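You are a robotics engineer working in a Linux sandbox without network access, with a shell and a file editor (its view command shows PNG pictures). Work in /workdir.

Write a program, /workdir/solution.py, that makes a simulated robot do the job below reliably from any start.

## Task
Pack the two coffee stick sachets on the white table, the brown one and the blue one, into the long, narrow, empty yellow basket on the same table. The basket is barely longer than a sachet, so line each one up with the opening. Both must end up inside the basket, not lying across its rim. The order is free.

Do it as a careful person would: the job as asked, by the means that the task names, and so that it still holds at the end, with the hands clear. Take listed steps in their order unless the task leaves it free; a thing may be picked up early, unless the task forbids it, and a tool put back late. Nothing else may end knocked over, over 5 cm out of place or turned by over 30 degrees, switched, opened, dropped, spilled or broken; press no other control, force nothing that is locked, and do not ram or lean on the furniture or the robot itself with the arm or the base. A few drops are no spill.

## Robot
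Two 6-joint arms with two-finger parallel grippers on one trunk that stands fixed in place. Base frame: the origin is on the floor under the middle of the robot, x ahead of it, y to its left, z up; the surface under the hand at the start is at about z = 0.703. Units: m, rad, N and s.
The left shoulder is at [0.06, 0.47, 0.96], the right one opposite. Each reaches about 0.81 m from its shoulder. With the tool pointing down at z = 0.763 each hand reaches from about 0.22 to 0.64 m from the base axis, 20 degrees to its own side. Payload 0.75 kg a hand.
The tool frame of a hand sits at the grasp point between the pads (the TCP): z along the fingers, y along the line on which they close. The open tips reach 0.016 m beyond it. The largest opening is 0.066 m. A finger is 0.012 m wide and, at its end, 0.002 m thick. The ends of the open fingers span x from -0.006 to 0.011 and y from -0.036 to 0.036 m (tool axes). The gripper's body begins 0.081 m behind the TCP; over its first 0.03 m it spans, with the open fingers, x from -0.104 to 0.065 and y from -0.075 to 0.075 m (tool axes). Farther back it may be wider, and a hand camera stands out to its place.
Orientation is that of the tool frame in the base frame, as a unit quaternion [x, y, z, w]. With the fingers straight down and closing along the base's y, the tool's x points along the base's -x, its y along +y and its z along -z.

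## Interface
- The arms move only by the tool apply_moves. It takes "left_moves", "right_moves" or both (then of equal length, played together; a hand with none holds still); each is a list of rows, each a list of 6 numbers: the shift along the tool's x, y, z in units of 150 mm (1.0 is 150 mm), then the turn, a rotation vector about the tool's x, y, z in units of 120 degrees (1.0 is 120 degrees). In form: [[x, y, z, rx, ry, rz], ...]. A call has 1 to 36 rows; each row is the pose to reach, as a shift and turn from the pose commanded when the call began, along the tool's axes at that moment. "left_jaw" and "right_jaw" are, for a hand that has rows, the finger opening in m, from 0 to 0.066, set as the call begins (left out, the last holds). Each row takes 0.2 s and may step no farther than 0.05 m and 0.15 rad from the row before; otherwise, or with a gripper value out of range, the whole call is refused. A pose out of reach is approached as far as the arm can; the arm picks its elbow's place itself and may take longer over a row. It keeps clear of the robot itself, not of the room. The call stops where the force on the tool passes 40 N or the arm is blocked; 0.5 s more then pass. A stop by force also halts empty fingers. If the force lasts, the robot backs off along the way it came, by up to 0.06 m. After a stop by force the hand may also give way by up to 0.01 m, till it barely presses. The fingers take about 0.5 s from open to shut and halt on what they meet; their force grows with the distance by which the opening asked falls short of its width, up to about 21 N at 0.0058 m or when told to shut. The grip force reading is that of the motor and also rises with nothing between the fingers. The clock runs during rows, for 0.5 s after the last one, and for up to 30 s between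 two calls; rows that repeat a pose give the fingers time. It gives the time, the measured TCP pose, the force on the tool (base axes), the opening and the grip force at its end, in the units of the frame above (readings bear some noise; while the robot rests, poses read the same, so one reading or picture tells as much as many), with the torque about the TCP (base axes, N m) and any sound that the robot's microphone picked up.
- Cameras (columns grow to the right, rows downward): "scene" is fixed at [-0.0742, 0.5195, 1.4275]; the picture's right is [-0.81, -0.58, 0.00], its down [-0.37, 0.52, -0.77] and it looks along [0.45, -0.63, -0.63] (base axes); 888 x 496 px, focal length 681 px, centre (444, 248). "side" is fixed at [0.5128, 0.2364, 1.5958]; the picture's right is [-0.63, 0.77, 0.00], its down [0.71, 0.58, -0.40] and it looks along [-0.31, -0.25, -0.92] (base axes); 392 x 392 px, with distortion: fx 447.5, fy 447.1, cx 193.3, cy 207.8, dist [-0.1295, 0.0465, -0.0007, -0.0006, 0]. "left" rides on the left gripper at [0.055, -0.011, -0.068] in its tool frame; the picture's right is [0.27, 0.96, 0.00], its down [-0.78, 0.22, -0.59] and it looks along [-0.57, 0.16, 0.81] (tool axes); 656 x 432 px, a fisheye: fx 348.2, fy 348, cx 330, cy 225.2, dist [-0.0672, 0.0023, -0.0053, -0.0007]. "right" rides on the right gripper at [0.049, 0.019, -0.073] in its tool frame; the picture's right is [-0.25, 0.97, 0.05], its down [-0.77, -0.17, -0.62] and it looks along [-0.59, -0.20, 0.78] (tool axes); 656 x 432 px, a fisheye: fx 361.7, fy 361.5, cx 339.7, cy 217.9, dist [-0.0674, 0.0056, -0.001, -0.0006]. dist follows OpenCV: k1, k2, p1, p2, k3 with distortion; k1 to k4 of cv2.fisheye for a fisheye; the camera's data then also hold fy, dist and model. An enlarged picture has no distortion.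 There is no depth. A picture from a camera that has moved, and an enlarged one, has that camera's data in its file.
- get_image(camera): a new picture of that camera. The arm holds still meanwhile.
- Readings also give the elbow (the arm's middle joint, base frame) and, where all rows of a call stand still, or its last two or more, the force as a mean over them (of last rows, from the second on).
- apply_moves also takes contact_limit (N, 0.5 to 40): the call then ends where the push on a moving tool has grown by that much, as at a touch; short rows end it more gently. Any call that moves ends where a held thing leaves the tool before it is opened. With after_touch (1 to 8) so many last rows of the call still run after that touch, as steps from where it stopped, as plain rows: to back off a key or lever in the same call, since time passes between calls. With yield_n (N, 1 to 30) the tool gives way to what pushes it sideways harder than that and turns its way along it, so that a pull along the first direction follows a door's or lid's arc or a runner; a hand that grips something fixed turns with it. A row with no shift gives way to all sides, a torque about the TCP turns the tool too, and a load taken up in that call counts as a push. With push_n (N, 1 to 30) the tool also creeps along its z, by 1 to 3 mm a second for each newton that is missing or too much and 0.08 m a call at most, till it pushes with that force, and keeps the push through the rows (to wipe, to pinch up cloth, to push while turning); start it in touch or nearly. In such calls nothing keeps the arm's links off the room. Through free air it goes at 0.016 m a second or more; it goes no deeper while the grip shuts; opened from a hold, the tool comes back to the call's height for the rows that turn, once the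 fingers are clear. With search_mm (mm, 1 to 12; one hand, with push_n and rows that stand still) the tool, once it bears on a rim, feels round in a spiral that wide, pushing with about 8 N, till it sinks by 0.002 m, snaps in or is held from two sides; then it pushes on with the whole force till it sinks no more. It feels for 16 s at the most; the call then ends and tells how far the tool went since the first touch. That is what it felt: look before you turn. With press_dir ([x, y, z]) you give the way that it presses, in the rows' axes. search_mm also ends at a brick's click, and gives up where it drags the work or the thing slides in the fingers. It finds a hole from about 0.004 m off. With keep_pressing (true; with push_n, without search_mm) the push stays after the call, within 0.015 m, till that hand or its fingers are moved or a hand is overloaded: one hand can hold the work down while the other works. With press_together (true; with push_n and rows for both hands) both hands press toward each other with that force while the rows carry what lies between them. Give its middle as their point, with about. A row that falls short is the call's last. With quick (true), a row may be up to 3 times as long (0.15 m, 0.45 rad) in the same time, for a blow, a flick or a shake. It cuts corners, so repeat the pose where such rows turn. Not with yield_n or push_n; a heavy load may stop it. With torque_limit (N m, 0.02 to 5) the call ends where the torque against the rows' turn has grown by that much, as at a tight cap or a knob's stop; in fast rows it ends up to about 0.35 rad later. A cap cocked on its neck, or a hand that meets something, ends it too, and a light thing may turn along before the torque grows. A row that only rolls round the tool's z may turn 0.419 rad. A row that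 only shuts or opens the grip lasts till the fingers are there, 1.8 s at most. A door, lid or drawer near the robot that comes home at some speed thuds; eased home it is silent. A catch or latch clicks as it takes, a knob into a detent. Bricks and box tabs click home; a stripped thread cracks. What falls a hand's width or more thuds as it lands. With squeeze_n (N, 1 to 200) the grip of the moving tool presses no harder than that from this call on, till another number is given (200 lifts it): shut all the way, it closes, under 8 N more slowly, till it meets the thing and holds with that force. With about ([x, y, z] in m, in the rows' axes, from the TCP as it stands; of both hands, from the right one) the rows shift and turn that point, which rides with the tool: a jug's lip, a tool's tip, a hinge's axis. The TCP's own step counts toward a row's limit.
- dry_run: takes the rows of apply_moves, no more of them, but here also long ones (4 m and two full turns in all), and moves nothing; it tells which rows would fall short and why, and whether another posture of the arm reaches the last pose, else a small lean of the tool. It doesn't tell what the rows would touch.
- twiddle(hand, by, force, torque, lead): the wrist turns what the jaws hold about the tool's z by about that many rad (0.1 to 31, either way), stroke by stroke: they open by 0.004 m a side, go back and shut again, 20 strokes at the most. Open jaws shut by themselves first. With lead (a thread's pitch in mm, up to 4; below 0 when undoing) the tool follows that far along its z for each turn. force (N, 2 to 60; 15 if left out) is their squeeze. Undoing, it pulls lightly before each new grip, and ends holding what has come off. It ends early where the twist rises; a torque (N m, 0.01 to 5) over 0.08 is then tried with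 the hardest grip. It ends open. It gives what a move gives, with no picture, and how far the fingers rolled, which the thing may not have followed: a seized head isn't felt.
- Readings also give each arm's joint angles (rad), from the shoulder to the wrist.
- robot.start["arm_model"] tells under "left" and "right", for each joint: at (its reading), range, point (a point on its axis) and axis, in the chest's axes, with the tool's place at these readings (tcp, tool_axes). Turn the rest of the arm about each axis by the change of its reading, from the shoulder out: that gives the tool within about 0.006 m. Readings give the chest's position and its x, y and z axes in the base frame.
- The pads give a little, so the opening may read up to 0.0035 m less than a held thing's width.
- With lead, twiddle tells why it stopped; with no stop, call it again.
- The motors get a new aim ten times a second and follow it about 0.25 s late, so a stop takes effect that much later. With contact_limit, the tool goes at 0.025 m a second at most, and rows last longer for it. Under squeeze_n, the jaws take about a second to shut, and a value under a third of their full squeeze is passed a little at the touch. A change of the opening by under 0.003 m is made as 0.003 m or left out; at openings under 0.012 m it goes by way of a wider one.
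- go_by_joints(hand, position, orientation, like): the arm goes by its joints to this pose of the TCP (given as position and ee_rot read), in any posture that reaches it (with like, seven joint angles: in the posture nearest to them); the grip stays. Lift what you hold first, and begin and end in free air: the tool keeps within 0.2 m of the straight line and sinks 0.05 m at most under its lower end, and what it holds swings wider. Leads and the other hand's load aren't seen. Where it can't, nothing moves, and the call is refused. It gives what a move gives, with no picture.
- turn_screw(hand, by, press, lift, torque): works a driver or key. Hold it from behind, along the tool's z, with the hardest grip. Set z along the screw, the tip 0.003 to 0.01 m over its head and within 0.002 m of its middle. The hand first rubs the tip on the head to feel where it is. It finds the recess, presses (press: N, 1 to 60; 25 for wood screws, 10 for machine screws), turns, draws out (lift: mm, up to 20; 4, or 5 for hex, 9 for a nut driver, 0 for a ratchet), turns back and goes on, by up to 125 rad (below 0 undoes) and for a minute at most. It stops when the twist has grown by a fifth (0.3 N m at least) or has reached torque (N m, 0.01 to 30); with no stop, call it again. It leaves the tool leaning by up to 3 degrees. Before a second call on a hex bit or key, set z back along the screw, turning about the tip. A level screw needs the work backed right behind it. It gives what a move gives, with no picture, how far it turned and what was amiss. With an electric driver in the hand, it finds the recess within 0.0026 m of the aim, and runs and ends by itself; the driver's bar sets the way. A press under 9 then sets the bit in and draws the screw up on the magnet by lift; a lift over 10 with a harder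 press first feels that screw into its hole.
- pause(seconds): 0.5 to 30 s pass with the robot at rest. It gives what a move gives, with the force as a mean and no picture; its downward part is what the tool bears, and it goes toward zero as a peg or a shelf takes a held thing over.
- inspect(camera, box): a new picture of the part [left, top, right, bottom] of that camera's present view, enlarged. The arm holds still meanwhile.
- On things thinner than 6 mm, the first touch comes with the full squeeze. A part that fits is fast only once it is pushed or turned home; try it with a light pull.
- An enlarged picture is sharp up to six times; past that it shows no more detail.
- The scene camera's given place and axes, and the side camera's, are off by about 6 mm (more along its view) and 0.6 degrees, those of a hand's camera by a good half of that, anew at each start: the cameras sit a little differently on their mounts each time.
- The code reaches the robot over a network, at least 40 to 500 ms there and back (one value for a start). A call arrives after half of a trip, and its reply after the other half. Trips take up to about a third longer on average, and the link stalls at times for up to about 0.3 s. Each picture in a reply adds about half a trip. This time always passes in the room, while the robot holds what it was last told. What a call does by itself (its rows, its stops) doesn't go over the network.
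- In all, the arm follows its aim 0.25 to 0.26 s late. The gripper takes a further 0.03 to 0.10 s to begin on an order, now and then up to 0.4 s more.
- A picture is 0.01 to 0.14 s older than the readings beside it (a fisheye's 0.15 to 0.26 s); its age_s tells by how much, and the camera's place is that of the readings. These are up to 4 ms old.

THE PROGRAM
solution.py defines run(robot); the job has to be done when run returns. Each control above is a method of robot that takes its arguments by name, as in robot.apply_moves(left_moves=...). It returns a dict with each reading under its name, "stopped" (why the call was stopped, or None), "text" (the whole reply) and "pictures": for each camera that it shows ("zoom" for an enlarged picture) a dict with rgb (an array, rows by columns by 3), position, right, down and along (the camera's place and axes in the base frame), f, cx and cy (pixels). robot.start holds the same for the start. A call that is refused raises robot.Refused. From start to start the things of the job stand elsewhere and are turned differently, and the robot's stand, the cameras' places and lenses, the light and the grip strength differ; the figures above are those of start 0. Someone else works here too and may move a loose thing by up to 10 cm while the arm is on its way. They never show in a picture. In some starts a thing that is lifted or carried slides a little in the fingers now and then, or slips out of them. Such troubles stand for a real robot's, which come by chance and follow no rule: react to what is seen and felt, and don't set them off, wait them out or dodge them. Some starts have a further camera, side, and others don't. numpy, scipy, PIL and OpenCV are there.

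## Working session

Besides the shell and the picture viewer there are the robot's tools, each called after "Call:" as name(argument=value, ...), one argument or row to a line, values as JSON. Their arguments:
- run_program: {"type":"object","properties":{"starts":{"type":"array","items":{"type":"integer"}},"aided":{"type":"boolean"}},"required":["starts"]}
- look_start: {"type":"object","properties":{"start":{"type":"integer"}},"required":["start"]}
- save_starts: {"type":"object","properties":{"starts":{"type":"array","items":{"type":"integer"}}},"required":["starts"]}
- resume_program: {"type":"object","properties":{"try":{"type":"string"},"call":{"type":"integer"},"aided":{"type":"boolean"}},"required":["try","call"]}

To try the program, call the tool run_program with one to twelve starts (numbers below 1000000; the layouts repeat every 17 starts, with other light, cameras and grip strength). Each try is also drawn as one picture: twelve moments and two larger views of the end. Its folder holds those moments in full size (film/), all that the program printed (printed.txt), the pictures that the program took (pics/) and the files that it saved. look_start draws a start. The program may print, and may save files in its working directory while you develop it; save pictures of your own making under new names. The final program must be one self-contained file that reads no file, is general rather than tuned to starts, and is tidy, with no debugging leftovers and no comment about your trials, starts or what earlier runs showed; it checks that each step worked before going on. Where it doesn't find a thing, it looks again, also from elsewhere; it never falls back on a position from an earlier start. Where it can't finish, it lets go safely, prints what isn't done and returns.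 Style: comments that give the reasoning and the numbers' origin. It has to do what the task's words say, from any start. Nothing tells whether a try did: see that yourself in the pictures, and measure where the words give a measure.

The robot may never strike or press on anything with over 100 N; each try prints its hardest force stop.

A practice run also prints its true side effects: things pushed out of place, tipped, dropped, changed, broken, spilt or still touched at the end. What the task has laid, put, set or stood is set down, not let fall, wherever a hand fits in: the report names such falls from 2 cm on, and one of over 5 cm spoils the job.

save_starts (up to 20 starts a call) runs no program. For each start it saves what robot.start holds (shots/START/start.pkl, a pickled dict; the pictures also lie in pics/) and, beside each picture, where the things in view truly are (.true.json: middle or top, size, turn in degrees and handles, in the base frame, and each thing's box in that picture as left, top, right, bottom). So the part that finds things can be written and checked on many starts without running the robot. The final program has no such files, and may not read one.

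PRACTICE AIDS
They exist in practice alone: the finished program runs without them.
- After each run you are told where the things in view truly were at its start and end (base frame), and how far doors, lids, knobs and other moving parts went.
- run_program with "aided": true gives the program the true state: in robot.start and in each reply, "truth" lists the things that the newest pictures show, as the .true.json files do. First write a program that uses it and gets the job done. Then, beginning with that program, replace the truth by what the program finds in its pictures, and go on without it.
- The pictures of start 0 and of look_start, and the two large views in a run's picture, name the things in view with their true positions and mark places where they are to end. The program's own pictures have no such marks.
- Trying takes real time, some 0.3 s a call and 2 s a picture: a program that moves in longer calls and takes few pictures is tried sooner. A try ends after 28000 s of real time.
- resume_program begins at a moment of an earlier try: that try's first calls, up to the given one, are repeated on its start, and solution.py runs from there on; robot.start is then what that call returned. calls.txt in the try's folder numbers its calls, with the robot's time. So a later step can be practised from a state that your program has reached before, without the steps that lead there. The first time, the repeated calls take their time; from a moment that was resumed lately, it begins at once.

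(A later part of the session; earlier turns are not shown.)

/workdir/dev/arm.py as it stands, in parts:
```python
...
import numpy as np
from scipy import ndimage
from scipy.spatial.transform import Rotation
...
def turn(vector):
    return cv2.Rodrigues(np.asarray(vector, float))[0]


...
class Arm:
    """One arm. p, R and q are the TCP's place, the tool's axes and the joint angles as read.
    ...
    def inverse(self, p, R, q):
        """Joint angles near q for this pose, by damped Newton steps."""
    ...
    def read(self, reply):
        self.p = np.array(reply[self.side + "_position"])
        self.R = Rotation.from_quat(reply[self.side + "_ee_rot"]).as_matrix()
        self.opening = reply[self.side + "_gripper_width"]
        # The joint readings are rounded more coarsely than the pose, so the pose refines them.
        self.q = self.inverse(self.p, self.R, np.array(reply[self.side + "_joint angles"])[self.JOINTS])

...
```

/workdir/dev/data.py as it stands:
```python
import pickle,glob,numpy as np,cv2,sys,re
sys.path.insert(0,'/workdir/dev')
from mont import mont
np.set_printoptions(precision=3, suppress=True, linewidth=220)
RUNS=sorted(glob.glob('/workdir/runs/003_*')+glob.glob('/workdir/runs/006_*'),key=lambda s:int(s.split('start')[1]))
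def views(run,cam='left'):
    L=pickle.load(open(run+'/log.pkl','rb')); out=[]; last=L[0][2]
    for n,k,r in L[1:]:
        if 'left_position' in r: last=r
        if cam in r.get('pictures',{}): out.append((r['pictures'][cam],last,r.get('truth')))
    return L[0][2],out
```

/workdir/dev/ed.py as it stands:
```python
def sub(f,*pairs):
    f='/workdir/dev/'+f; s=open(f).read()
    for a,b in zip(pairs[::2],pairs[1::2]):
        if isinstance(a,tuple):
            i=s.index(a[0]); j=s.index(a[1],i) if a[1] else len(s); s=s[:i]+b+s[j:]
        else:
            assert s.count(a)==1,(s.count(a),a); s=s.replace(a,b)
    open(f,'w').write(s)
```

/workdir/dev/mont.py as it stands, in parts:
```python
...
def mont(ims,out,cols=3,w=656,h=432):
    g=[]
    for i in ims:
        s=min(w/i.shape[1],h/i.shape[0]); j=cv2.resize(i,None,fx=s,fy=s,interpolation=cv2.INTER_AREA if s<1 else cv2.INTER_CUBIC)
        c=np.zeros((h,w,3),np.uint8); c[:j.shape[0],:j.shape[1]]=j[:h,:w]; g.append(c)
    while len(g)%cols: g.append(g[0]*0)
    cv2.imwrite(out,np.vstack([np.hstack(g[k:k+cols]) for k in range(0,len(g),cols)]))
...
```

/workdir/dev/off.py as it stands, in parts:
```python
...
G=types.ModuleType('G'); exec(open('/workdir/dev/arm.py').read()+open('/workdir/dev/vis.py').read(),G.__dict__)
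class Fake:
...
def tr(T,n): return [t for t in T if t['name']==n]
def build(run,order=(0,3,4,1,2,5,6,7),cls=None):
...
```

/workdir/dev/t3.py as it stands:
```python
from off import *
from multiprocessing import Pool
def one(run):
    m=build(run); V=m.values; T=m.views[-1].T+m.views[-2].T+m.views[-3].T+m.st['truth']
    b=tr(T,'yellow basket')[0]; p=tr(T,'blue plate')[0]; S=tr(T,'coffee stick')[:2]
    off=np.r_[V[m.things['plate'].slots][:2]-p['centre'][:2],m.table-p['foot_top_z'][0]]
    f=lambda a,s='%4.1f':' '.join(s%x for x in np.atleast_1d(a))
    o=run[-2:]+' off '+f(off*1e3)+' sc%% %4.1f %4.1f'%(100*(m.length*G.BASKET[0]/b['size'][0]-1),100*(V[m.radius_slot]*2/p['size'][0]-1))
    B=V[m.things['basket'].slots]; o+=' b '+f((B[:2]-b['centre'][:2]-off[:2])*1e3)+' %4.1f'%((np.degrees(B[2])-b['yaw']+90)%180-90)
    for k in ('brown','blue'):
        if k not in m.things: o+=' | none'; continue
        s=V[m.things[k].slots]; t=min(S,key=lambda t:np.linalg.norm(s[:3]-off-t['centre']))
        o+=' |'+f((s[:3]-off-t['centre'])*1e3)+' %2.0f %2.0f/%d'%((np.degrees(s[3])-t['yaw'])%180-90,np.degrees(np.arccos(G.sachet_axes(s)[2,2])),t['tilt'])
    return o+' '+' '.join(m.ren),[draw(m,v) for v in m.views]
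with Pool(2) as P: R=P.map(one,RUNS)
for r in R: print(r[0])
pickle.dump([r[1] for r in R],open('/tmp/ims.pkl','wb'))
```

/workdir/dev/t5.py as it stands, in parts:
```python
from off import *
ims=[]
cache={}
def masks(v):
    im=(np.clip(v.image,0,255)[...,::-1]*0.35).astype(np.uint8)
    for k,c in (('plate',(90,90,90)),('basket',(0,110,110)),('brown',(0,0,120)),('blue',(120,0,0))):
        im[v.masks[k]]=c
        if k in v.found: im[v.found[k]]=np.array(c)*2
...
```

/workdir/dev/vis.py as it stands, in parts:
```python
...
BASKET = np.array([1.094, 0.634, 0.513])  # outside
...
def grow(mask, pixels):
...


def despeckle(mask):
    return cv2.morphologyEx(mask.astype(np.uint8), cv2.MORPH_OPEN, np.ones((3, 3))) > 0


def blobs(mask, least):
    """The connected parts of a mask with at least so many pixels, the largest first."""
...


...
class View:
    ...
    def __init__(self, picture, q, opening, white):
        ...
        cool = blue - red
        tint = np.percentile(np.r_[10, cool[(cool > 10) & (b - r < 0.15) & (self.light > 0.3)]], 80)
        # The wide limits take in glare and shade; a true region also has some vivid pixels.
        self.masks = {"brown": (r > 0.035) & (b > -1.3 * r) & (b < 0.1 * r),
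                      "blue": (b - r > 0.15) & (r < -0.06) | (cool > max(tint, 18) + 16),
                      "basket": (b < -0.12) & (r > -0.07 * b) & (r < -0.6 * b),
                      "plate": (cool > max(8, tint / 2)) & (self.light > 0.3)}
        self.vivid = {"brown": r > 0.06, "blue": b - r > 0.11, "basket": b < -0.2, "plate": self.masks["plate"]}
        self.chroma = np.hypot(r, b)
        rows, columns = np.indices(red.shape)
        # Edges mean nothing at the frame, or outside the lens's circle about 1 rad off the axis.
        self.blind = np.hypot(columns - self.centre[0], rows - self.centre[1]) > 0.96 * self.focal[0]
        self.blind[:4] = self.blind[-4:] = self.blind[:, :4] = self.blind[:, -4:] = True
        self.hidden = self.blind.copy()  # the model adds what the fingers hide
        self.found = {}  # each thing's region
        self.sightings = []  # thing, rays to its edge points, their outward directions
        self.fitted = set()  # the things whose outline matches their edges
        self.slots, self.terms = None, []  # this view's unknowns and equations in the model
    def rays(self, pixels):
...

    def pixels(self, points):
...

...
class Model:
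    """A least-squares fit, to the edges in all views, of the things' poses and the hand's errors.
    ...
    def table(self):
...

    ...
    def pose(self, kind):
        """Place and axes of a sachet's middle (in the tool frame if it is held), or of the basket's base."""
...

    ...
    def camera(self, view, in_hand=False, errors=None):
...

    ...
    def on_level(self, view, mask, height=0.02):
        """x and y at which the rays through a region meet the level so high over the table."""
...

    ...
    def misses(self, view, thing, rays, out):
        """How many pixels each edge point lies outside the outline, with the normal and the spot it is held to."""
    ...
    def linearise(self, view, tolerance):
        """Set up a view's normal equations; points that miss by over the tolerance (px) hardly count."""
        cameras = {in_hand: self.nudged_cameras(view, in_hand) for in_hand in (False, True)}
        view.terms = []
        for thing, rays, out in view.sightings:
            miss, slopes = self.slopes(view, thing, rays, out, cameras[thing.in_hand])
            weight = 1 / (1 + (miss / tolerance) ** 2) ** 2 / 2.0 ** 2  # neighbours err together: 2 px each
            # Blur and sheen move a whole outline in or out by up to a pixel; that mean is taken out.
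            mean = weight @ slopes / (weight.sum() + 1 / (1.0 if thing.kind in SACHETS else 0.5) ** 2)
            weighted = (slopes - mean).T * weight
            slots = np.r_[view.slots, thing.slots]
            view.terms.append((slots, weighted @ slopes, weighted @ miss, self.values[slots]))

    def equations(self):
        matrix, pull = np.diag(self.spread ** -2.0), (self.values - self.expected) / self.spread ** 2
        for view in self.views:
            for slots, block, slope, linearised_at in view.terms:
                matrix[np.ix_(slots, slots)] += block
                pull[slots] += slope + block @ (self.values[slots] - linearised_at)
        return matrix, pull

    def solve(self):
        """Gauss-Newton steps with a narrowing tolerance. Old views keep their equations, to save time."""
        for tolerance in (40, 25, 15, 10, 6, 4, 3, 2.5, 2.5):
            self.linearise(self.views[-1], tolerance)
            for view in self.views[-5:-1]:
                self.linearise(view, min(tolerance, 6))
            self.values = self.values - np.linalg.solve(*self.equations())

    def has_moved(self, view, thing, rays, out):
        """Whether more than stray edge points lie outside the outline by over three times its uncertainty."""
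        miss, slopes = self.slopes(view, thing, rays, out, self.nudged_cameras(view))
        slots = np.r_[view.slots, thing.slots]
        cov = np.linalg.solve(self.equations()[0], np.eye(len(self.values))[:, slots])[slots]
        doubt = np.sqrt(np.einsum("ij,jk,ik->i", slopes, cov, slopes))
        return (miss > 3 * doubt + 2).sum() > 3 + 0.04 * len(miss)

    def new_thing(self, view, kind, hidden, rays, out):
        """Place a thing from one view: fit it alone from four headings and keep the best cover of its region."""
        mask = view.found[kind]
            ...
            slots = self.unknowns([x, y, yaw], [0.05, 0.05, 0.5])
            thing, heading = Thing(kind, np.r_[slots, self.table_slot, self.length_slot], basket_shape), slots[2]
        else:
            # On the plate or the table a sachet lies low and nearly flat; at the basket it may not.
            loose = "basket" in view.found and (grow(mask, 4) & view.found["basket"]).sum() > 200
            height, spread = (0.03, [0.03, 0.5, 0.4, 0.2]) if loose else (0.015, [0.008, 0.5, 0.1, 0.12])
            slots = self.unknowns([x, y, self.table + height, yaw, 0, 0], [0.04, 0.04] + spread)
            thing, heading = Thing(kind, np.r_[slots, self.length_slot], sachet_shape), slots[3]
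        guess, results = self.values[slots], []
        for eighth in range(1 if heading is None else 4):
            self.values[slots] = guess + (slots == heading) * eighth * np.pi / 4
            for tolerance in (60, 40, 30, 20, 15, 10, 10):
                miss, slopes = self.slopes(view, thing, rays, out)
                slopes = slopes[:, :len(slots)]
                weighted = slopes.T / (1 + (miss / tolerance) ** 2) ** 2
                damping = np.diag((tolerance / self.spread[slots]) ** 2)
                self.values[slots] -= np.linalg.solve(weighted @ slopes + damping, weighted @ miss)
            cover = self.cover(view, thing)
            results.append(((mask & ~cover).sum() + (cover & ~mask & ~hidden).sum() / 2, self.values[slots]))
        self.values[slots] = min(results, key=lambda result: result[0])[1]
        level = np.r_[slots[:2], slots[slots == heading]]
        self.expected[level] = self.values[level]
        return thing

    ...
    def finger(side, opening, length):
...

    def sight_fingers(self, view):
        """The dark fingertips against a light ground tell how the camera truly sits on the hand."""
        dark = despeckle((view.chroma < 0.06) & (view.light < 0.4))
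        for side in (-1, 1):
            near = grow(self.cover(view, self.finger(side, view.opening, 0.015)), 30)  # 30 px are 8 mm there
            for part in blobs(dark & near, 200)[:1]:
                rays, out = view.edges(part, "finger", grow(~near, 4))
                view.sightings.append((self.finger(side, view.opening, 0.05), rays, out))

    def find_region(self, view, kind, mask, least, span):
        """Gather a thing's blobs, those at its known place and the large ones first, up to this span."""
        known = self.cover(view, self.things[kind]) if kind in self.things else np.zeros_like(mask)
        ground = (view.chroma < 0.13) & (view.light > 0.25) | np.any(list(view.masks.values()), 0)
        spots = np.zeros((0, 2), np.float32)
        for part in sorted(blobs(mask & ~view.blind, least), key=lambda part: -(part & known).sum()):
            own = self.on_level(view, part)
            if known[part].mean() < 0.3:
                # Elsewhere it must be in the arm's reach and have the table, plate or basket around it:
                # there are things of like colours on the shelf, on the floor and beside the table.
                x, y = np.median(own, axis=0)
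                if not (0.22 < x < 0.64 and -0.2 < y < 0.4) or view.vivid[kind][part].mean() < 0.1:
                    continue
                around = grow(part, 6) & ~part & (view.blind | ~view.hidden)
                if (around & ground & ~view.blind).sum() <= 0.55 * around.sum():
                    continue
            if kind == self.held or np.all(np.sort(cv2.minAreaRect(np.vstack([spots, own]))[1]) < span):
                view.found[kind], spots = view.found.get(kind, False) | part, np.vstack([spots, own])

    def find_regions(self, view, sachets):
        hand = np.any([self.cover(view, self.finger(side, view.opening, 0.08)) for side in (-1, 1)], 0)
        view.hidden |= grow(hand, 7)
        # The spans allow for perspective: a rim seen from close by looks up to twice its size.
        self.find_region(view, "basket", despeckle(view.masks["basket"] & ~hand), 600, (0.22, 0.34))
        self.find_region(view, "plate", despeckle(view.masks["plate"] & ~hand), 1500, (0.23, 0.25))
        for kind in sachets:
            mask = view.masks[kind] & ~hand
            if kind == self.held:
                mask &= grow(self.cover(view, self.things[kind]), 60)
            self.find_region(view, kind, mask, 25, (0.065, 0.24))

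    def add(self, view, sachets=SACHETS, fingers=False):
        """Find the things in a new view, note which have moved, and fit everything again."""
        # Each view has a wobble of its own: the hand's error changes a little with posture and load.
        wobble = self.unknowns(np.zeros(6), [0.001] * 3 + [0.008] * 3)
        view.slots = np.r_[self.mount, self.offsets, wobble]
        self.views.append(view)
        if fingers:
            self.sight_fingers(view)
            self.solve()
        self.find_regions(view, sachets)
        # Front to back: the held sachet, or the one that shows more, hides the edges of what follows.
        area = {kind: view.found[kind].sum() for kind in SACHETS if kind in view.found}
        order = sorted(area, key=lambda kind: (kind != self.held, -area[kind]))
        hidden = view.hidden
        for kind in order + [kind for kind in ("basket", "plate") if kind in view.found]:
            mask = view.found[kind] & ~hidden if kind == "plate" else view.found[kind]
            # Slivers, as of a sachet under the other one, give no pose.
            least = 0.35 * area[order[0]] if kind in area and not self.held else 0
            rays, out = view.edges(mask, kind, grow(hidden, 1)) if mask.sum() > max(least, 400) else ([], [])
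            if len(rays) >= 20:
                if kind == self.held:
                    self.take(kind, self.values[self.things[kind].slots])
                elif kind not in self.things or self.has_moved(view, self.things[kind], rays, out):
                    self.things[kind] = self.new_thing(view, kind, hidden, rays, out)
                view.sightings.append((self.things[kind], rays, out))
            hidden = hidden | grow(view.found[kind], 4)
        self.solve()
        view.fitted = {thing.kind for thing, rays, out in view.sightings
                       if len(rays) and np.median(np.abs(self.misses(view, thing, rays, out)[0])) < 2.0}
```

```bash
cd /workdir/dev && export OMP_NUM_THREADS=1 OPENBLAS_NUM_THREADS=1; python t5.py 6:0 6:2 30:0 30:5 26:5 29:0 >/dev/null; cp ../pics/m.png ../pics/m2.png; cat > t7.py <<'E'
from off import *
from multiprocessing import Pool
def one(run):
    m=build(run,(0,3,4,1,2,5,6)); T=m.views[-1].T+m.st['truth']; b=np.array(tr(T,'yellow basket')[0]['centre']); c=tr(T,'green noodle cooker')[0]; p=tr(T,'blue plate')[0]
    off=m.values[m.things['plate'].slots][:2]-p['centre'][:2]
    X,Y=np.meshgrid(b[0]+off[0]+np.arange(0.13,-0.07,-0.001),b[1]+off[1]-np.arange(0,0.16,0.001),indexing='ij'); P=np.stack([X,Y,0*X+m.table],-1).reshape(-1,3)
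    ims=[]
    for v in (m.views[0],m.views[-1]):
        pl,ax=m.camera(v); u=v.pixels((P-pl)@ax).reshape(*X.shape,2).astype(np.float32)
        l=cv2.remap(v.light*~v.hidden,u,None,1); im=cv2.cvtColor(np.clip(255*l**0.7,0,255).astype(np.uint8),8); im[l<0.2,0]+=80
        ww=c['centre'][1]+c['size'][0]/2+(X[:,0]-off[0]-c['centre'][0])*np.radians(c['yaw']+90)
        im[np.arange(0,len(X),3),np.clip((b[1]-ww[::3])*1000,0,159).astype(int)]=(0,0,255); ims.append(im)
    return np.hstack(ims)
with Pool(2) as P: mont(P.map(one,RUNS),'/workdir/pics/m.png',5,330,205)
E
python t7.py
```

```text
(no output)
```

View /workdir/pics/m2.png

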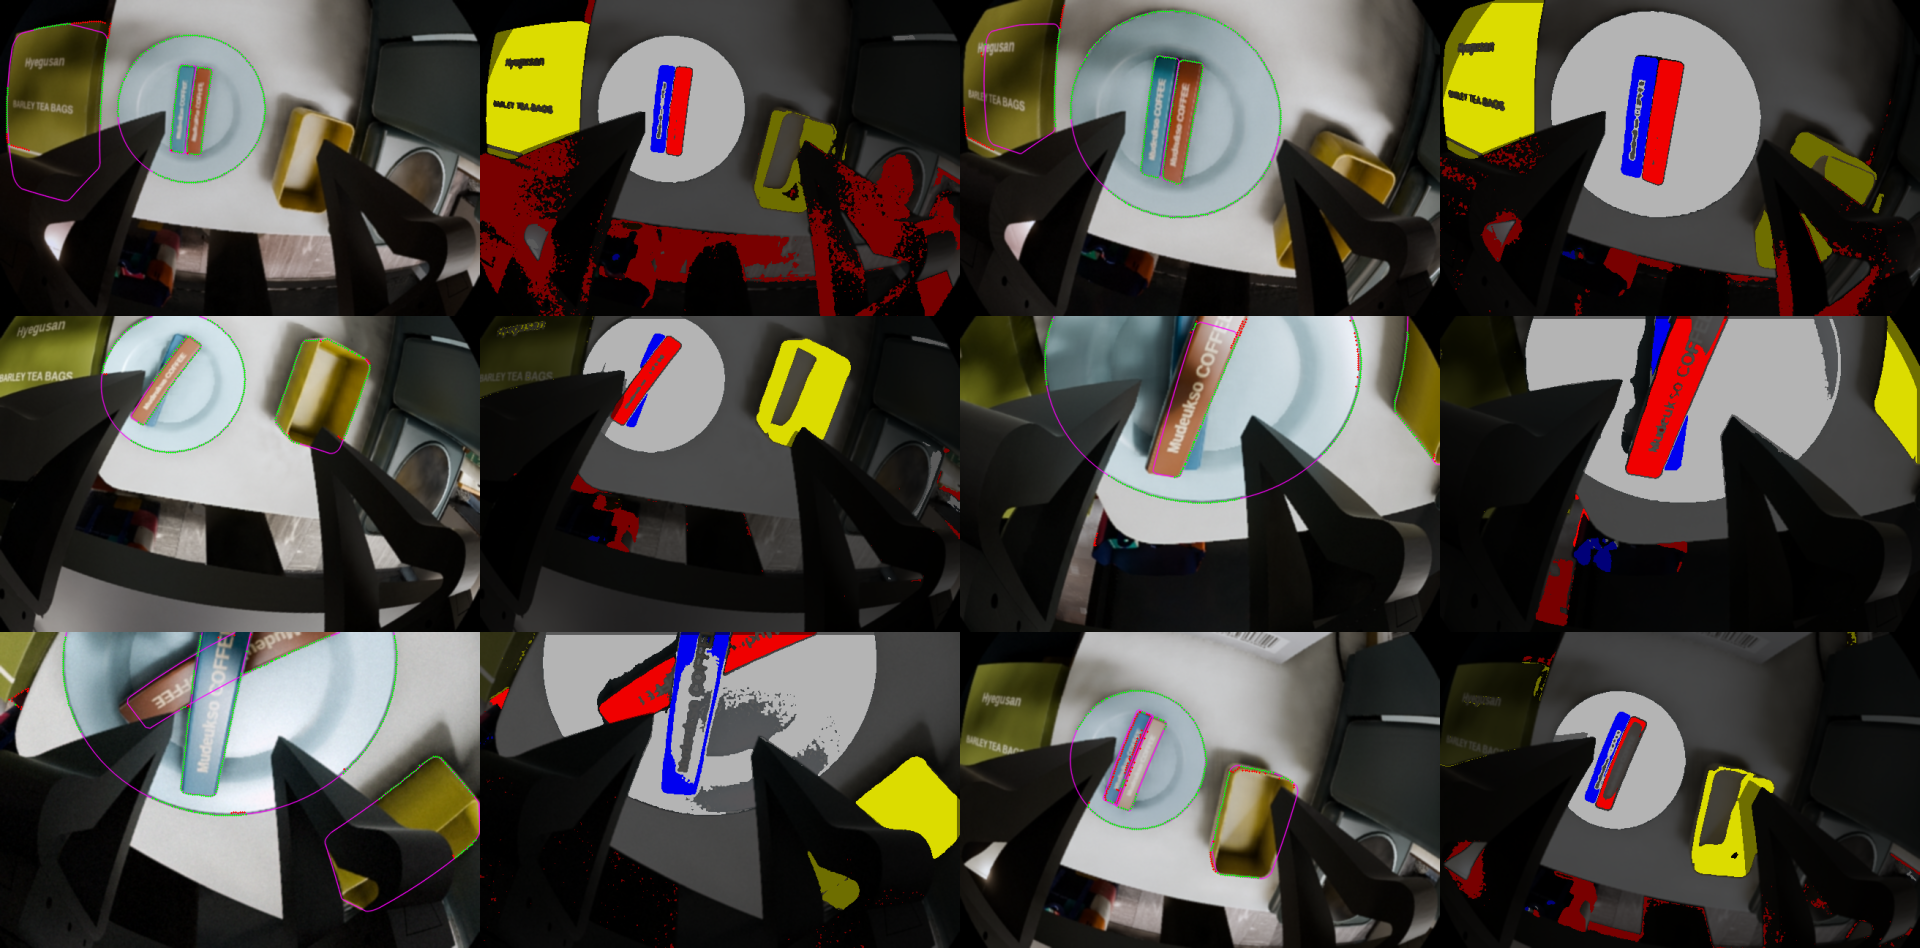

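View /workdir/pics/m.png

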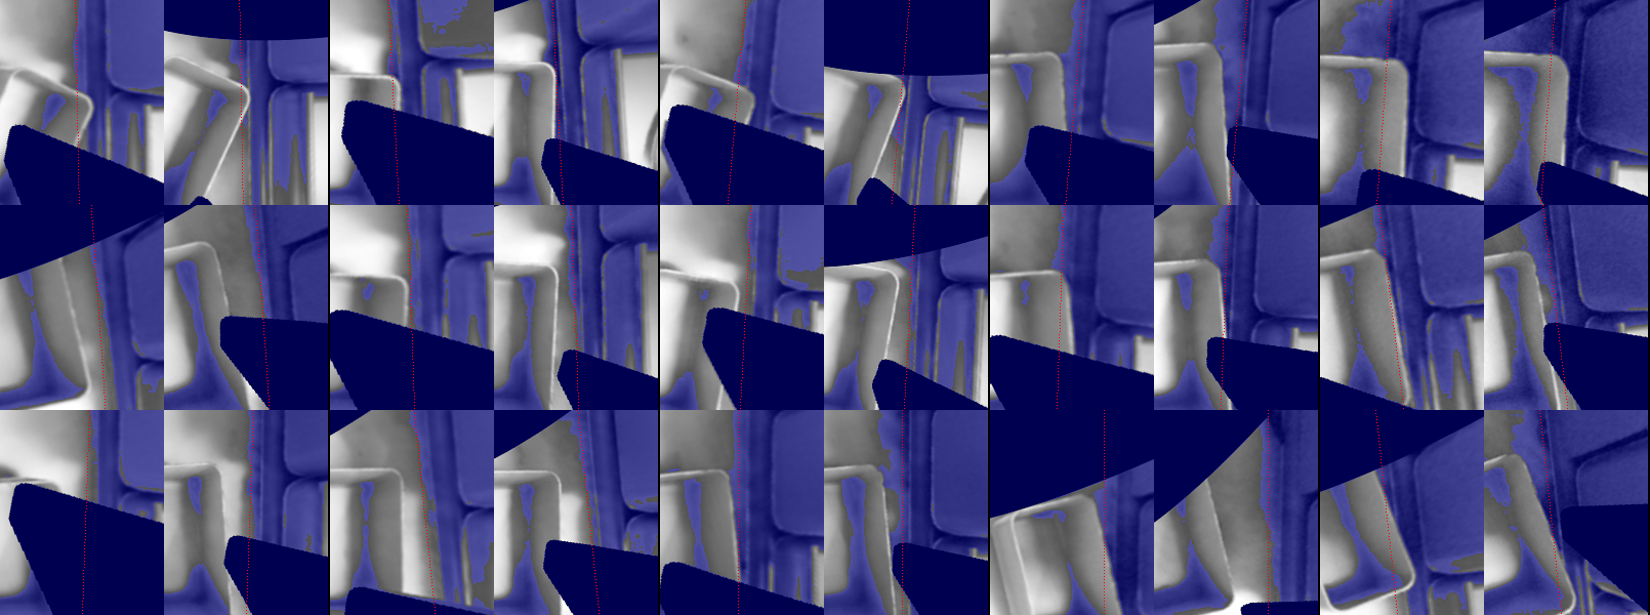

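```bash
cd /workdir/dev && export OMP_NUM_THREADS=1 OPENBLAS_NUM_THREADS=1; python - <<'E'
from off import *
class M(G.Model):
    def add(s,v,**k):
        G.Model.add(s,v,**k); print('view',s.values[s.things['brown'].slots],s.table)
    def new_thing(s,v,kind,*a):
        t=G.Model.new_thing(s,v,kind,*a); print(' new',kind,s.values[t.slots]); return t
    def has_moved(s,v,t,rays,out):
        r=G.Model.has_moved(s,v,t,rays,out)
        if r:
            m=s.misses(v,t,rays,out)[0]; i=np.argsort(-m)[:12]; print(' moved',t.kind,len(m),np.c_[m[i],v.pixels(rays[i]),out[i,:2]])
        return r
for s in ('30','26'): build([r for r in RUNS if r.endswith('t'+s)][0],(0,3,4,1,2,5),M)
E
```

```text
 new brown [ 0.369  0.241  0.711  2.787  0.027 -0.017  0.12 ]
 new basket [0.405 0.068 0.111 0.703 0.12 ]
 new plate [0.374 0.239 0.088 0.703]
view [0.358 0.233 0.717 2.812 0.002 0.    0.111] 0.6916367560035572
view [ 0.361  0.238  0.715  2.793 -0.033 -0.042  0.11 ] 0.6928619470919075
 new blue [ 0.359  0.24   0.706  3.02  -0.046  0.008  0.11 ]
view [ 0.36   0.238  0.716  2.778 -0.037 -0.093  0.11 ] 0.6933645342163948
view [ 0.358  0.239  0.716  2.797 -0.033 -0.227  0.11 ] 0.692207103938501
view [ 0.358  0.239  0.716  2.794 -0.022 -0.232  0.11 ] 0.6925008767071953
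 moved brown 101 [[122.693 183.134 313.322  -0.057   0.957]
 [121.209 183.289 311.29   -0.793   0.434]
 [119.556 183.588 309.162  -0.934  -0.113]
 [100.89  185.467 313.409   0.714   0.695]
 [ 89.404 184.394 306.555  -0.892  -0.374]
 [ 87.954 185.342 303.817  -0.83   -0.523]
 [ 86.286 186.357 300.273  -0.778  -0.609]
 [ 85.181 186.907 297.278  -0.913  -0.297]
 [  3.929 315.331  22.154  -0.888  -0.39 ]
 [  2.993 317.804  18.388  -0.882  -0.4  ]
 [  2.348 320.848  12.372  -0.9    -0.37 ]
 [  2.258 319.799  15.316  -0.917  -0.34 ]]
 new brown [ 0.323  0.249  0.702 -0.38   0.137  0.049  0.11 ]
view [ 0.331  0.245  0.699 -0.296 -0.203  0.022  0.11 ] 0.6938299467460425
 new blue [0.35  0.256 0.723 0.775 0.025 0.021 0.12 ]
 new brown [ 0.363  0.268  0.716 -0.115  0.01   0.001  0.12 ]
 new basket [0.416 0.079 0.231 0.703 0.12 ]
 new plate [0.365 0.257 0.088 0.703]
view [ 0.376  0.263  0.716 -0.113  0.008  0.003  0.119] 0.6943981088931618
view [ 0.383  0.269  0.721 -0.111  0.002  0.042  0.117] 0.7056673922662509
view [ 0.383  0.268  0.722 -0.113  0.001  0.048  0.117] 0.7071360557680322
view [ 0.388  0.267  0.725 -0.124  0.001  0.199  0.117] 0.7076740052136524
view [ 0.388  0.267  0.725 -0.125  0.006  0.228  0.118] 0.707940961412782
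 moved brown 63 [[154.839  12.35   92.458  -0.564  -0.181]
 [151.127  16.147  89.895  -0.352  -0.6  ]
 [150.948  16.103  94.155  -0.657   0.371]
 [148.022  19.529  88.288  -0.318  -0.648]
 [145.818  22.431  86.135  -0.318  -0.65 ]
 [143.606  25.375  83.901  -0.284  -0.69 ]
 [141.544  24.989 102.073  -0.573   0.722]
 [140.868  28.634  82.355  -0.286  -0.691]
 [139.026  31.263  79.983  -0.349  -0.621]
 [136.265  34.651  78.145  -0.209  -0.765]
 [ 86.702  21.093  99.035   0.004   0.924]
 [ 86.308  22.754 100.073  -0.465   0.861]]
 new brown [ 0.379  0.269  0.72  -0.138  0.05   0.015  0.118]
view [ 0.394  0.267  0.724 -0.124 -0.005 -0.001  0.118] 0.707796480385025
```

```bash
cd /workdir/dev && export OMP_NUM_THREADS=1 OPENBLAS_NUM_THREADS=1; python - <<'E'
from ed import sub
sub('vis.py',
("    def find_region(self","    def add(self"),
'''    def find_region(self, view, kind, mask, least, span):
        """Gather a thing's blobs, those at its known place and the large ones first, up to this span."""
        known = self.cover(view, self.things[kind]) if kind in self.things else np.zeros_like(mask)
        ground = view.pale | np.any([view.masks[other] for other in view.masks if other != kind], 0)
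        spots = np.zeros((0, 2), np.float32)
        for part in sorted(blobs(mask & ~view.blind, least), key=lambda part: -(part & known).sum()):
            own = self.on_level(view, part)
            if known[part].mean() < 0.3:
                # There are things of like colours on the shelf, on the floor and beside the table. So
                # away from its known place a blob must be in reach, on the table, and not in the dark.
                x, y = np.median(own, axis=0)
                if not (0.2 < x < 0.66 and -0.2 < y < 0.42) or view.tabletop[part].mean() < 0.5:
                    continue
                around = grow(filled(part), 6) & ~filled(part) & (view.blind | ~view.hidden)
                if (around & ground).sum() <= 0.45 * around.sum() or view.vivid[kind][part].mean() < 0.1:
                    continue
                # The first blob may look half as large again, as it does when it lies high and near.
                size = np.sort(cv2.minAreaRect(np.vstack([spots, own]))[1])
                if np.any(size > np.multiply(span, 1 if len(spots) else 1.6)):
                    continue
            view.found[kind], spots = view.found.get(kind, False) | part, np.vstack([spots, own])

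    def find_regions(self, view, sachets):
        hand = np.any([self.cover(view, self.finger(side, view.opening, 0.08)) for side in (-1, 1)], 0)
        view.hidden |= grow(hand, 7)
        # The spans are the things' sizes with room for their sides as seen at a slant.
        self.find_region(view, "basket", despeckle(view.masks["basket"] & ~hand), 600, (0.2, 0.24))
        self.find_region(view, "plate", despeckle(view.masks["plate"] & ~hand), 1500, (0.21, 0.22))
        for kind in sachets:
            mask = view.masks[kind] & ~hand
            if kind == self.held:
                mask &= grow(self.cover(view, self.things[kind]), 60)
            self.find_region(view, kind, mask, 25, (0.04, 0.15))

''',
"def despeckle(mask):",'''def filled(mask):
    """The convex hull of a mask."""
    hull = np.zeros(mask.shape, np.uint8)
    contours = cv2.findContours(mask.astype(np.uint8), cv2.RETR_EXTERNAL, cv2.CHAIN_APPROX_SIMPLE)[0]
    if contours:
        cv2.fillConvexPoly(hull, cv2.convexHull(np.vstack(contours)), 1)
    return hull > 0


def despeckle(mask):''',
"        self.chroma = np.hypot(r, b)\n",
'''        self.dark = (np.hypot(r, b) < 0.06) & (self.light < 0.4)
        self.pale = (np.hypot(r, b) < 0.13) & (self.light > 0.2)  # the table and the plate, also in shade
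        self.tabletop = filled(sum(blobs(self.pale & (self.light > 0.3), 2000), np.zeros_like(self.pale)))
''',
("                slopes = slopes[:, :len(slots)]","            cover = self.cover(view, thing)"),
'''                # Height and tilt stay as guessed until the outline is roughly in place.
                slopes = slopes[:, :len(slots)] * (np.isin(slots, level) | (tolerance < 30))
                weighted = slopes.T / (1 + (miss / tolerance) ** 2) ** 2
                damping = np.diag((tolerance / self.spread[slots]) ** 2)
                self.values[slots] -= np.linalg.solve(weighted @ slopes + damping, weighted @ miss)
''',
"        level = np.r_[slots[:2], slots[slots == heading]]\n","",
"        guess, results = self.values[slots], []\n","        level = np.r_[slots[:2], slots[slots == heading]]\n        guess, results = self.values[slots], []\n",
("        view.fitted = {",None),
'''        for thing, rays, out in view.sightings:
            miss = self.misses(view, thing, rays, out)[0]
            if len(miss) and np.median(np.abs(miss)) < 2 and np.mean(miss > 5) < 0.1:
                view.fitted.add(thing.kind)

    def covered_share(self, kind, other):
        """How much of a sachet's outline shows the other one's colour, in the view where that is least."""
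        shares = []
        for view in self.views[-4:]:
            cover = self.cover(view, self.things[kind]) & ~view.hidden
            if other in view.found and cover.any():
                shares.append(view.found[other][cover].mean())
        return np.median(shares) if shares else 0.0

    def cooker_side(self):
        """The line y = a * x + b at which the bare table ends right of the basket, as (a, b)."""
        base = self.pose("basket")[0]
        xs, ys = base[0] + np.arange(-0.14, 0.16, 0.01), base[1] - np.arange(0.04, 0.2, 0.002)
        grid = np.array([[x, y, self.table] for x in xs for y in ys])
        light = np.full(len(grid), -1.0)  # the brightest sight of each spot, so the hand's shadow drops out
        for view in self.views:
            place, axes = self.camera(view)
            hidden = view.hidden | grow(view.masks["basket"] & view.vivid["basket"], 3)
            spots = view.pixels((grid - place) @ axes).T[::-1]
            light = np.maximum(light, ndimage.map_coordinates(np.where(hidden, -1, view.light), spots, order=0, cval=-1))
        foot = []
        for x, row in zip(xs, light.reshape(len(xs), -1)):
            dark = (row >= 0) & (row < 0.18)  # the cooker has a tenth of the table's light, shade a third
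            foot += [(x, ys[k]) for k in range(1, len(ys) - 6) if row[k - 1] >= 0.18 and dark[k:k + 6].all()][:1]
        if len(foot) < 4:
            return 0.0, base[1] - BASKET[1] * self.length / 2 - 0.03  # not seen: take it to be close by
        x, y = np.transpose(foot)
        slope = np.clip(stats.theilslopes(y, x)[0], -0.15, 0.15)
        return slope, np.median(y - slope * x)
''')
sub('vis.py',"in the view where that is least","in the last few views")
sub('arm.py',"from scipy import ndimage","from scipy import ndimage, stats")
sub('t3.py',"    return o+' '+","    c=tr(T,'green noodle cooker')[0]; x=b['centre'][0]; o+=' wall %.0f'%(1e3*(np.polyval(m.cooker_side(),x+off[0])-off[1]-c['centre'][1]-c['size'][0]/2-(x-c['centre'][0])*np.radians(c['yaw']+90)))\n    return o+' '+")
E
python t3.py
```

```text
multiprocessing.pool.RemoteTraceback: 
"""
Traceback (most recent call last):
  File "/workdir/dev/t3.py", line 4, in one
    m=build(run); V=m.values; T=m.views[-1].T+m.views[-2].T+m.views[-3].T+m.st['truth']
  File "/workdir/dev/off.py", line 22, in build
    old=dict(m.things); m.add(v,fingers=i in(3,4)); m.ren+=['%d%s'%(i,k[:2]) for k in old if old[k] is not m.things[k]]+['%d!%s'%(i,t.kind[:2]) for t,_,_ in v.sightings if t.kind not in v.fitted]
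                        ~~~~~^^^^^^^^^^^^^^^^^^^^^
  File "<string>", line 648, in add
  File "<string>", line 600, in sight_fingers
AttributeError: 'View' object has no attribute 'chroma'
"""

The above exception was the direct cause of the following exception:

Traceback (most recent call last):
  File "/workdir/dev/t3.py", line 16, in <module>
    with Pool(2) as P: R=P.map(one,RUNS)
                         ~~~~~^^^^^^^^^^
AttributeError: 'View' object has no attribute 'chroma'
```

```bash
cd /workdir/dev && export OMP_NUM_THREADS=1 OPENBLAS_NUM_THREADS=1; python - <<'E'
from ed import sub
sub('vis.py',"despeckle((view.chroma < 0.06) & (view.light < 0.4))","despeckle(view.dark)")
E
python t3.py 2>&1 | tail -16
```

```text
t0 off -1.3 -1.7  0.7 sc% -1.0  0.1 b -0.2  0.5 -0.4 |-0.7  0.2  0.9  0  9/10 |-0.2  0.3 -0.1 -1  8/5 wall -10 
t6 off  1.3  1.8  5.7 sc% -1.6 -0.4 b -0.6  1.3 -1.4 |-0.6  0.6 -0.0 -0  8/12 |-0.4  0.8  0.3  1  4/0 wall -12 7ba
11 off  7.6 -0.0  4.7 sc% -1.3 -0.6 b -0.8  0.0 -0.9 | 0.6 -0.2 -0.0  0  7/6 | none wall -9 
19 off  5.8  5.1  0.3 sc% -1.6 -1.2 b  1.7  1.1  0.3 | 0.7 -0.5  0.4  0  4/6 |-0.2 -0.1 -0.2  0  6/6 wall -13 
20 off -6.5 -10.0  3.3 sc% -1.1 -0.8 b -1.7  0.1 -0.5 |-0.5 -0.4  0.5 -1  8/6 |-0.6 -0.4  0.4 -0  2/4 wall -36 7ba
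21 off  6.9  5.9 -2.6 sc% -0.7  0.1 b  5.2  0.3  1.0 | 0.0 -0.2  0.9  1  5/5 |-0.7  0.3 -0.2  1  1/5 wall -16 7ba
22 off  9.3  4.0  1.7 sc% -1.5 -0.8 b  2.4  0.7  0.4 | 0.2 -0.3  0.0 -0 20/20 |-0.0 -0.1  0.7  1  3/7 wall -12 
24 off  4.3  3.6 -2.0 sc% -1.6 -0.9 b -0.3  0.4 -0.5 |-0.3 -0.0  0.7  1  6/7 |-0.3  0.0  0.3  1  5/7 wall -11 
25 off -4.0 -5.9 -3.2 sc% -1.6 -1.2 b -2.0  0.3 -0.4 |-229.8 -10.3 -7.7 -36  4/6 |-0.1 -0.2  0.0 -1  3/6 wall -11 7br
26 off  9.4  8.2 -0.4 sc% -0.7  0.1 b  1.9  0.8  0.6 | 0.2 -0.1  1.7  0 12/6 |-0.6 -0.1  0.3  1  3/3 wall -9 
29 off  6.3  7.4 -4.4 sc%  0.2  0.1 b  2.5 -0.6  0.9 | 0.2  0.8 -0.1  1 20/24 |-0.0  0.9 -0.8  1  0/6 wall -14 0!bl
30 off -6.1 -3.4  2.3 sc% -1.5 -0.5 b  0.2  0.7 -0.1 | 1.0 -0.2  0.7  0 14/6 | 1.1  0.7 -0.7 -1  1/6 wall -9 7!ba
31 off  7.2  1.5  1.8 sc% -0.8 -0.4 b -0.1 -0.3 -0.6 |-0.7 -0.2  0.9 -1  6/5 |-0.6  0.2 -0.2 -0  5/5 wall -10 
32 off -7.7 -9.0  5.3 sc% -0.8 -0.5 b -3.4 -0.2 -1.3 |-1.8  0.9 -1.5 -0  8/14 | 0.2 -1.5  3.2 -1  3/0 wall -8 6ba 7br 7bl 7pl
33 off  6.3  2.7 -0.5 sc% -0.0  0.3 b  2.3  2.0  0.3 | 0.1 -0.3  0.3  2  5/6 | 0.5  0.1  0.4  1  8/6 wall -9 7ba
```

```bash
cd /workdir/dev && python - <<'E'
from off import *
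for run in ('007_start0','006_start25'):
    L=pickle.load(open('/workdir/runs/'+run+'/log.pkl','rb'))
    M=[(k,r) for n,k,r in L if n=='apply_moves' and 'left_moves' in k]
    k,r=M[-3 if '007' in run else -7]; print(r['text']); print(list(r))
    a=G.Arm(Fake(L[0][2]),'left'); p,R=a.p,a.R; q=a.q
    for i,(k,r) in enumerate(M):
        for row in k['left_moves']:
            row=np.array(row); p1,R1=p+R@row[:3]*.15,R@G.turn(row[3:]*np.radians(120)); q=a.inverse(p1,R1,q)
        p,R=p1,R1; a.read(r)
        if i>=len(M)-(4 if '007' in run else 9): print(q,a.q,np.array(k['left_moves'][-1][:3])*.15)
E
```

```text
time_s: 21.4
left_position: [0.3842, 0.1678, 0.8172]
left_ee_rot: [0.975, 0.007, 0.061, 0.213]
left_wrist_force: [2.7, -5.2, 7.1]
left_moment: [0.06, 0.51, 0.27]
left_gripper_width: 0.066
left_grasp_force: 0.1
left_joint angles: [0.632, 0.38, 0.0, 2.011, 0.627, 0.463, -3.021]
left_elbow: [0.1952, 0.3719, 1.2161]
left hand out of reach, approached as far as the arm can: row 9 (row 9: joint 6 at its end (1 is at the shoulder); short by 0.026 m and 0.07 rad)
right_position: [0.2006, -0.2536, 1.0821]
right_ee_rot: [-0.001, 1.0, -0.001, 0.002]
right_wrist_force: [6.2, 11.4, 5.5]
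right_moment: [0.43, -0.19, -0.06]
right_gripper_width: 0.066
right_grasp_force: 0.1
right_joint angles: [0.998, -0.332, 0.0, 1.84, -0.003, 1.634, 0.995]
right_elbow: [0.0379, -0.5049, 1.2631]
left joints allow a turn about the tool's z of: [0.0, -6.109]
chest position: [0.0001, 0.0, 0.9601]
chest axes: [[1.0, 0.0, 0.0], [0.0, 1.0, 0.0], [0.0, 0.0, 1.0]]
['stopped', 'text', 'time_s', 'left_position', 'left_ee_rot', 'left_wrist_force', 'left_moment', 'left_gripper_width', 'left_grasp_force', 'left_joint angles', 'left_elbow', 'left hand out of reach, approached as far as the arm can', 'right_position', 'right_ee_rot', 'right_wrist_force', 'right_moment', 'right_gripper_width', 'right_grasp_force', 'right_joint angles', 'right_elbow', "left joints allow a turn about the tool's z of", 'chest position', 'chest axes', 'truth', 'pictures']
[ 0.76   0.109  1.663  0.01   1.339 -2.391] [ 0.765  0.132  1.667  0.002  1.342 -2.382] [-0.001  0.005 -0.001]
[ 0.611  0.468  2.038  0.959  0.385 -3.418] [ 0.632  0.38   2.011  0.624  0.465 -3.019] [0.041 0.026 0.209]
[ 0.597  0.322  2.134  1.702  0.37  -4.225] [ 0.637  0.34   2.012  0.637  0.437 -3.023] [ 0.029  0.047 -0.051]
[ 1.131  0.575  1.792  0.03   0.553 -2.334] [ 1.117  0.624  1.675  0.113  0.91  -2.324] [-0.175  0.059  0.078]
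time_s: 54.6
left_position: [0.4227, 0.0047, 0.7961]
left_ee_rot: [0.999, 0.042, -0.012, -0.032]
left_wrist_force: [-5.9, 7.1, 1.2]
left_moment: [0.01, -0.12, 0.0]
left_gripper_width: 0.0219
left_grasp_force: 0.0
left_joint angles: [0.915, 1.241, 0.0, 0.347, -0.019, 1.618, -2.142]
left_elbow: [0.245, 0.23, 1.001]
left hand out of reach, approached as far as the arm can: row 10 (row 10: joint 2 at its end (1 is at the shoulder); short by 0.013 m and 0.017 rad)
right_position: [0.2038, -0.2522, 1.0848]
right_ee_rot: [0.0, 1.0, -0.004, 0.003]
right_wrist_force: [5.8, 11.0, 4.7]
right_moment: [0.33, -0.27, -0.04]
right_gripper_width: 0.066
right_grasp_force: 0.0
right_joint angles: [0.995, -0.318, 0.0, 1.819, -0.009, 1.646, 0.993]
right_elbow: [0.0399, -0.501, 1.2642]
left joints allow a turn about the tool's z of: [0.873, -5.061]
chest position: [-0.0, -0.0001, 0.9602]
chest axes: [[1.0, 0.0, 0.0], [0.0, 1.0, 0.0], [0.0, 0.0, 1.0]]
['stopped', 'text', 'time_s', 'left_position', 'left_ee_rot', 'left_wrist_force', 'left_moment', 'left_gripper_width', 'left_grasp_force', 'left_joint angles', 'left_elbow', 'left hand out of reach, approached as far as the arm can', 'right_position', 'right_ee_rot', 'right_wrist_force', 'right_moment', 'right_gripper_width', 'right_grasp_force', 'right_joint angles', 'right_elbow', "left joints allow a turn about the tool's z of", 'chest position', 'chest axes', 'truth', 'pictures']
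[ 0.993  0.901  0.769 -0.274  1.298 -2.01 ] [ 0.99   0.948  0.749 -0.272  1.312 -2.014] [ 0.006  0.002 -0.021]
[ 0.993  0.95   0.746 -0.276  1.299 -2.008] [ 0.992  0.943  0.758 -0.275  1.299 -2.006] [-0.006 -0.     0.021]
[ 0.91   1.208  0.267 -0.001  1.625 -2.14 ] [ 0.915  1.239  0.353 -0.018  1.615 -2.144] [-0.007  0.001  0.017]
[ 0.91   1.082  0.257  0.016  1.474 -2.136] [ 0.914  1.156  0.31  -0.002  1.488 -2.141] [ 0.021  0.039 -0.087]
[ 0.91   1.201  0.411  0.016  1.578 -2.138] [ 0.916  1.202  0.516 -0.001  1.549 -2.138] [-0.05  -0.082  0.102]
[ 0.91   1.034  0.674  0.018  1.38  -2.15 ] [ 0.916  1.07   0.711  0.004  1.403 -2.143] [ 0.002  0.003 -0.021]
[ 0.908  0.741  1.412  0.009  1.049 -2.148] [ 0.914  0.817  1.446 -0.009  1.063 -2.139] [-0.059 -0.097  0.039]
[ 0.916  0.144  2.186  0.021  0.539 -2.171] [ 0.916  0.196  2.197 -0.004  0.607 -2.158] [-0.066 -0.095 -0.065]
[-2.233  0.316  2.674 -3.105 -0.227 -2.176] [ 0.913  0.095  2.563 -0.02   0.428 -2.128] [-0.309 -0.473 -0.034]
```

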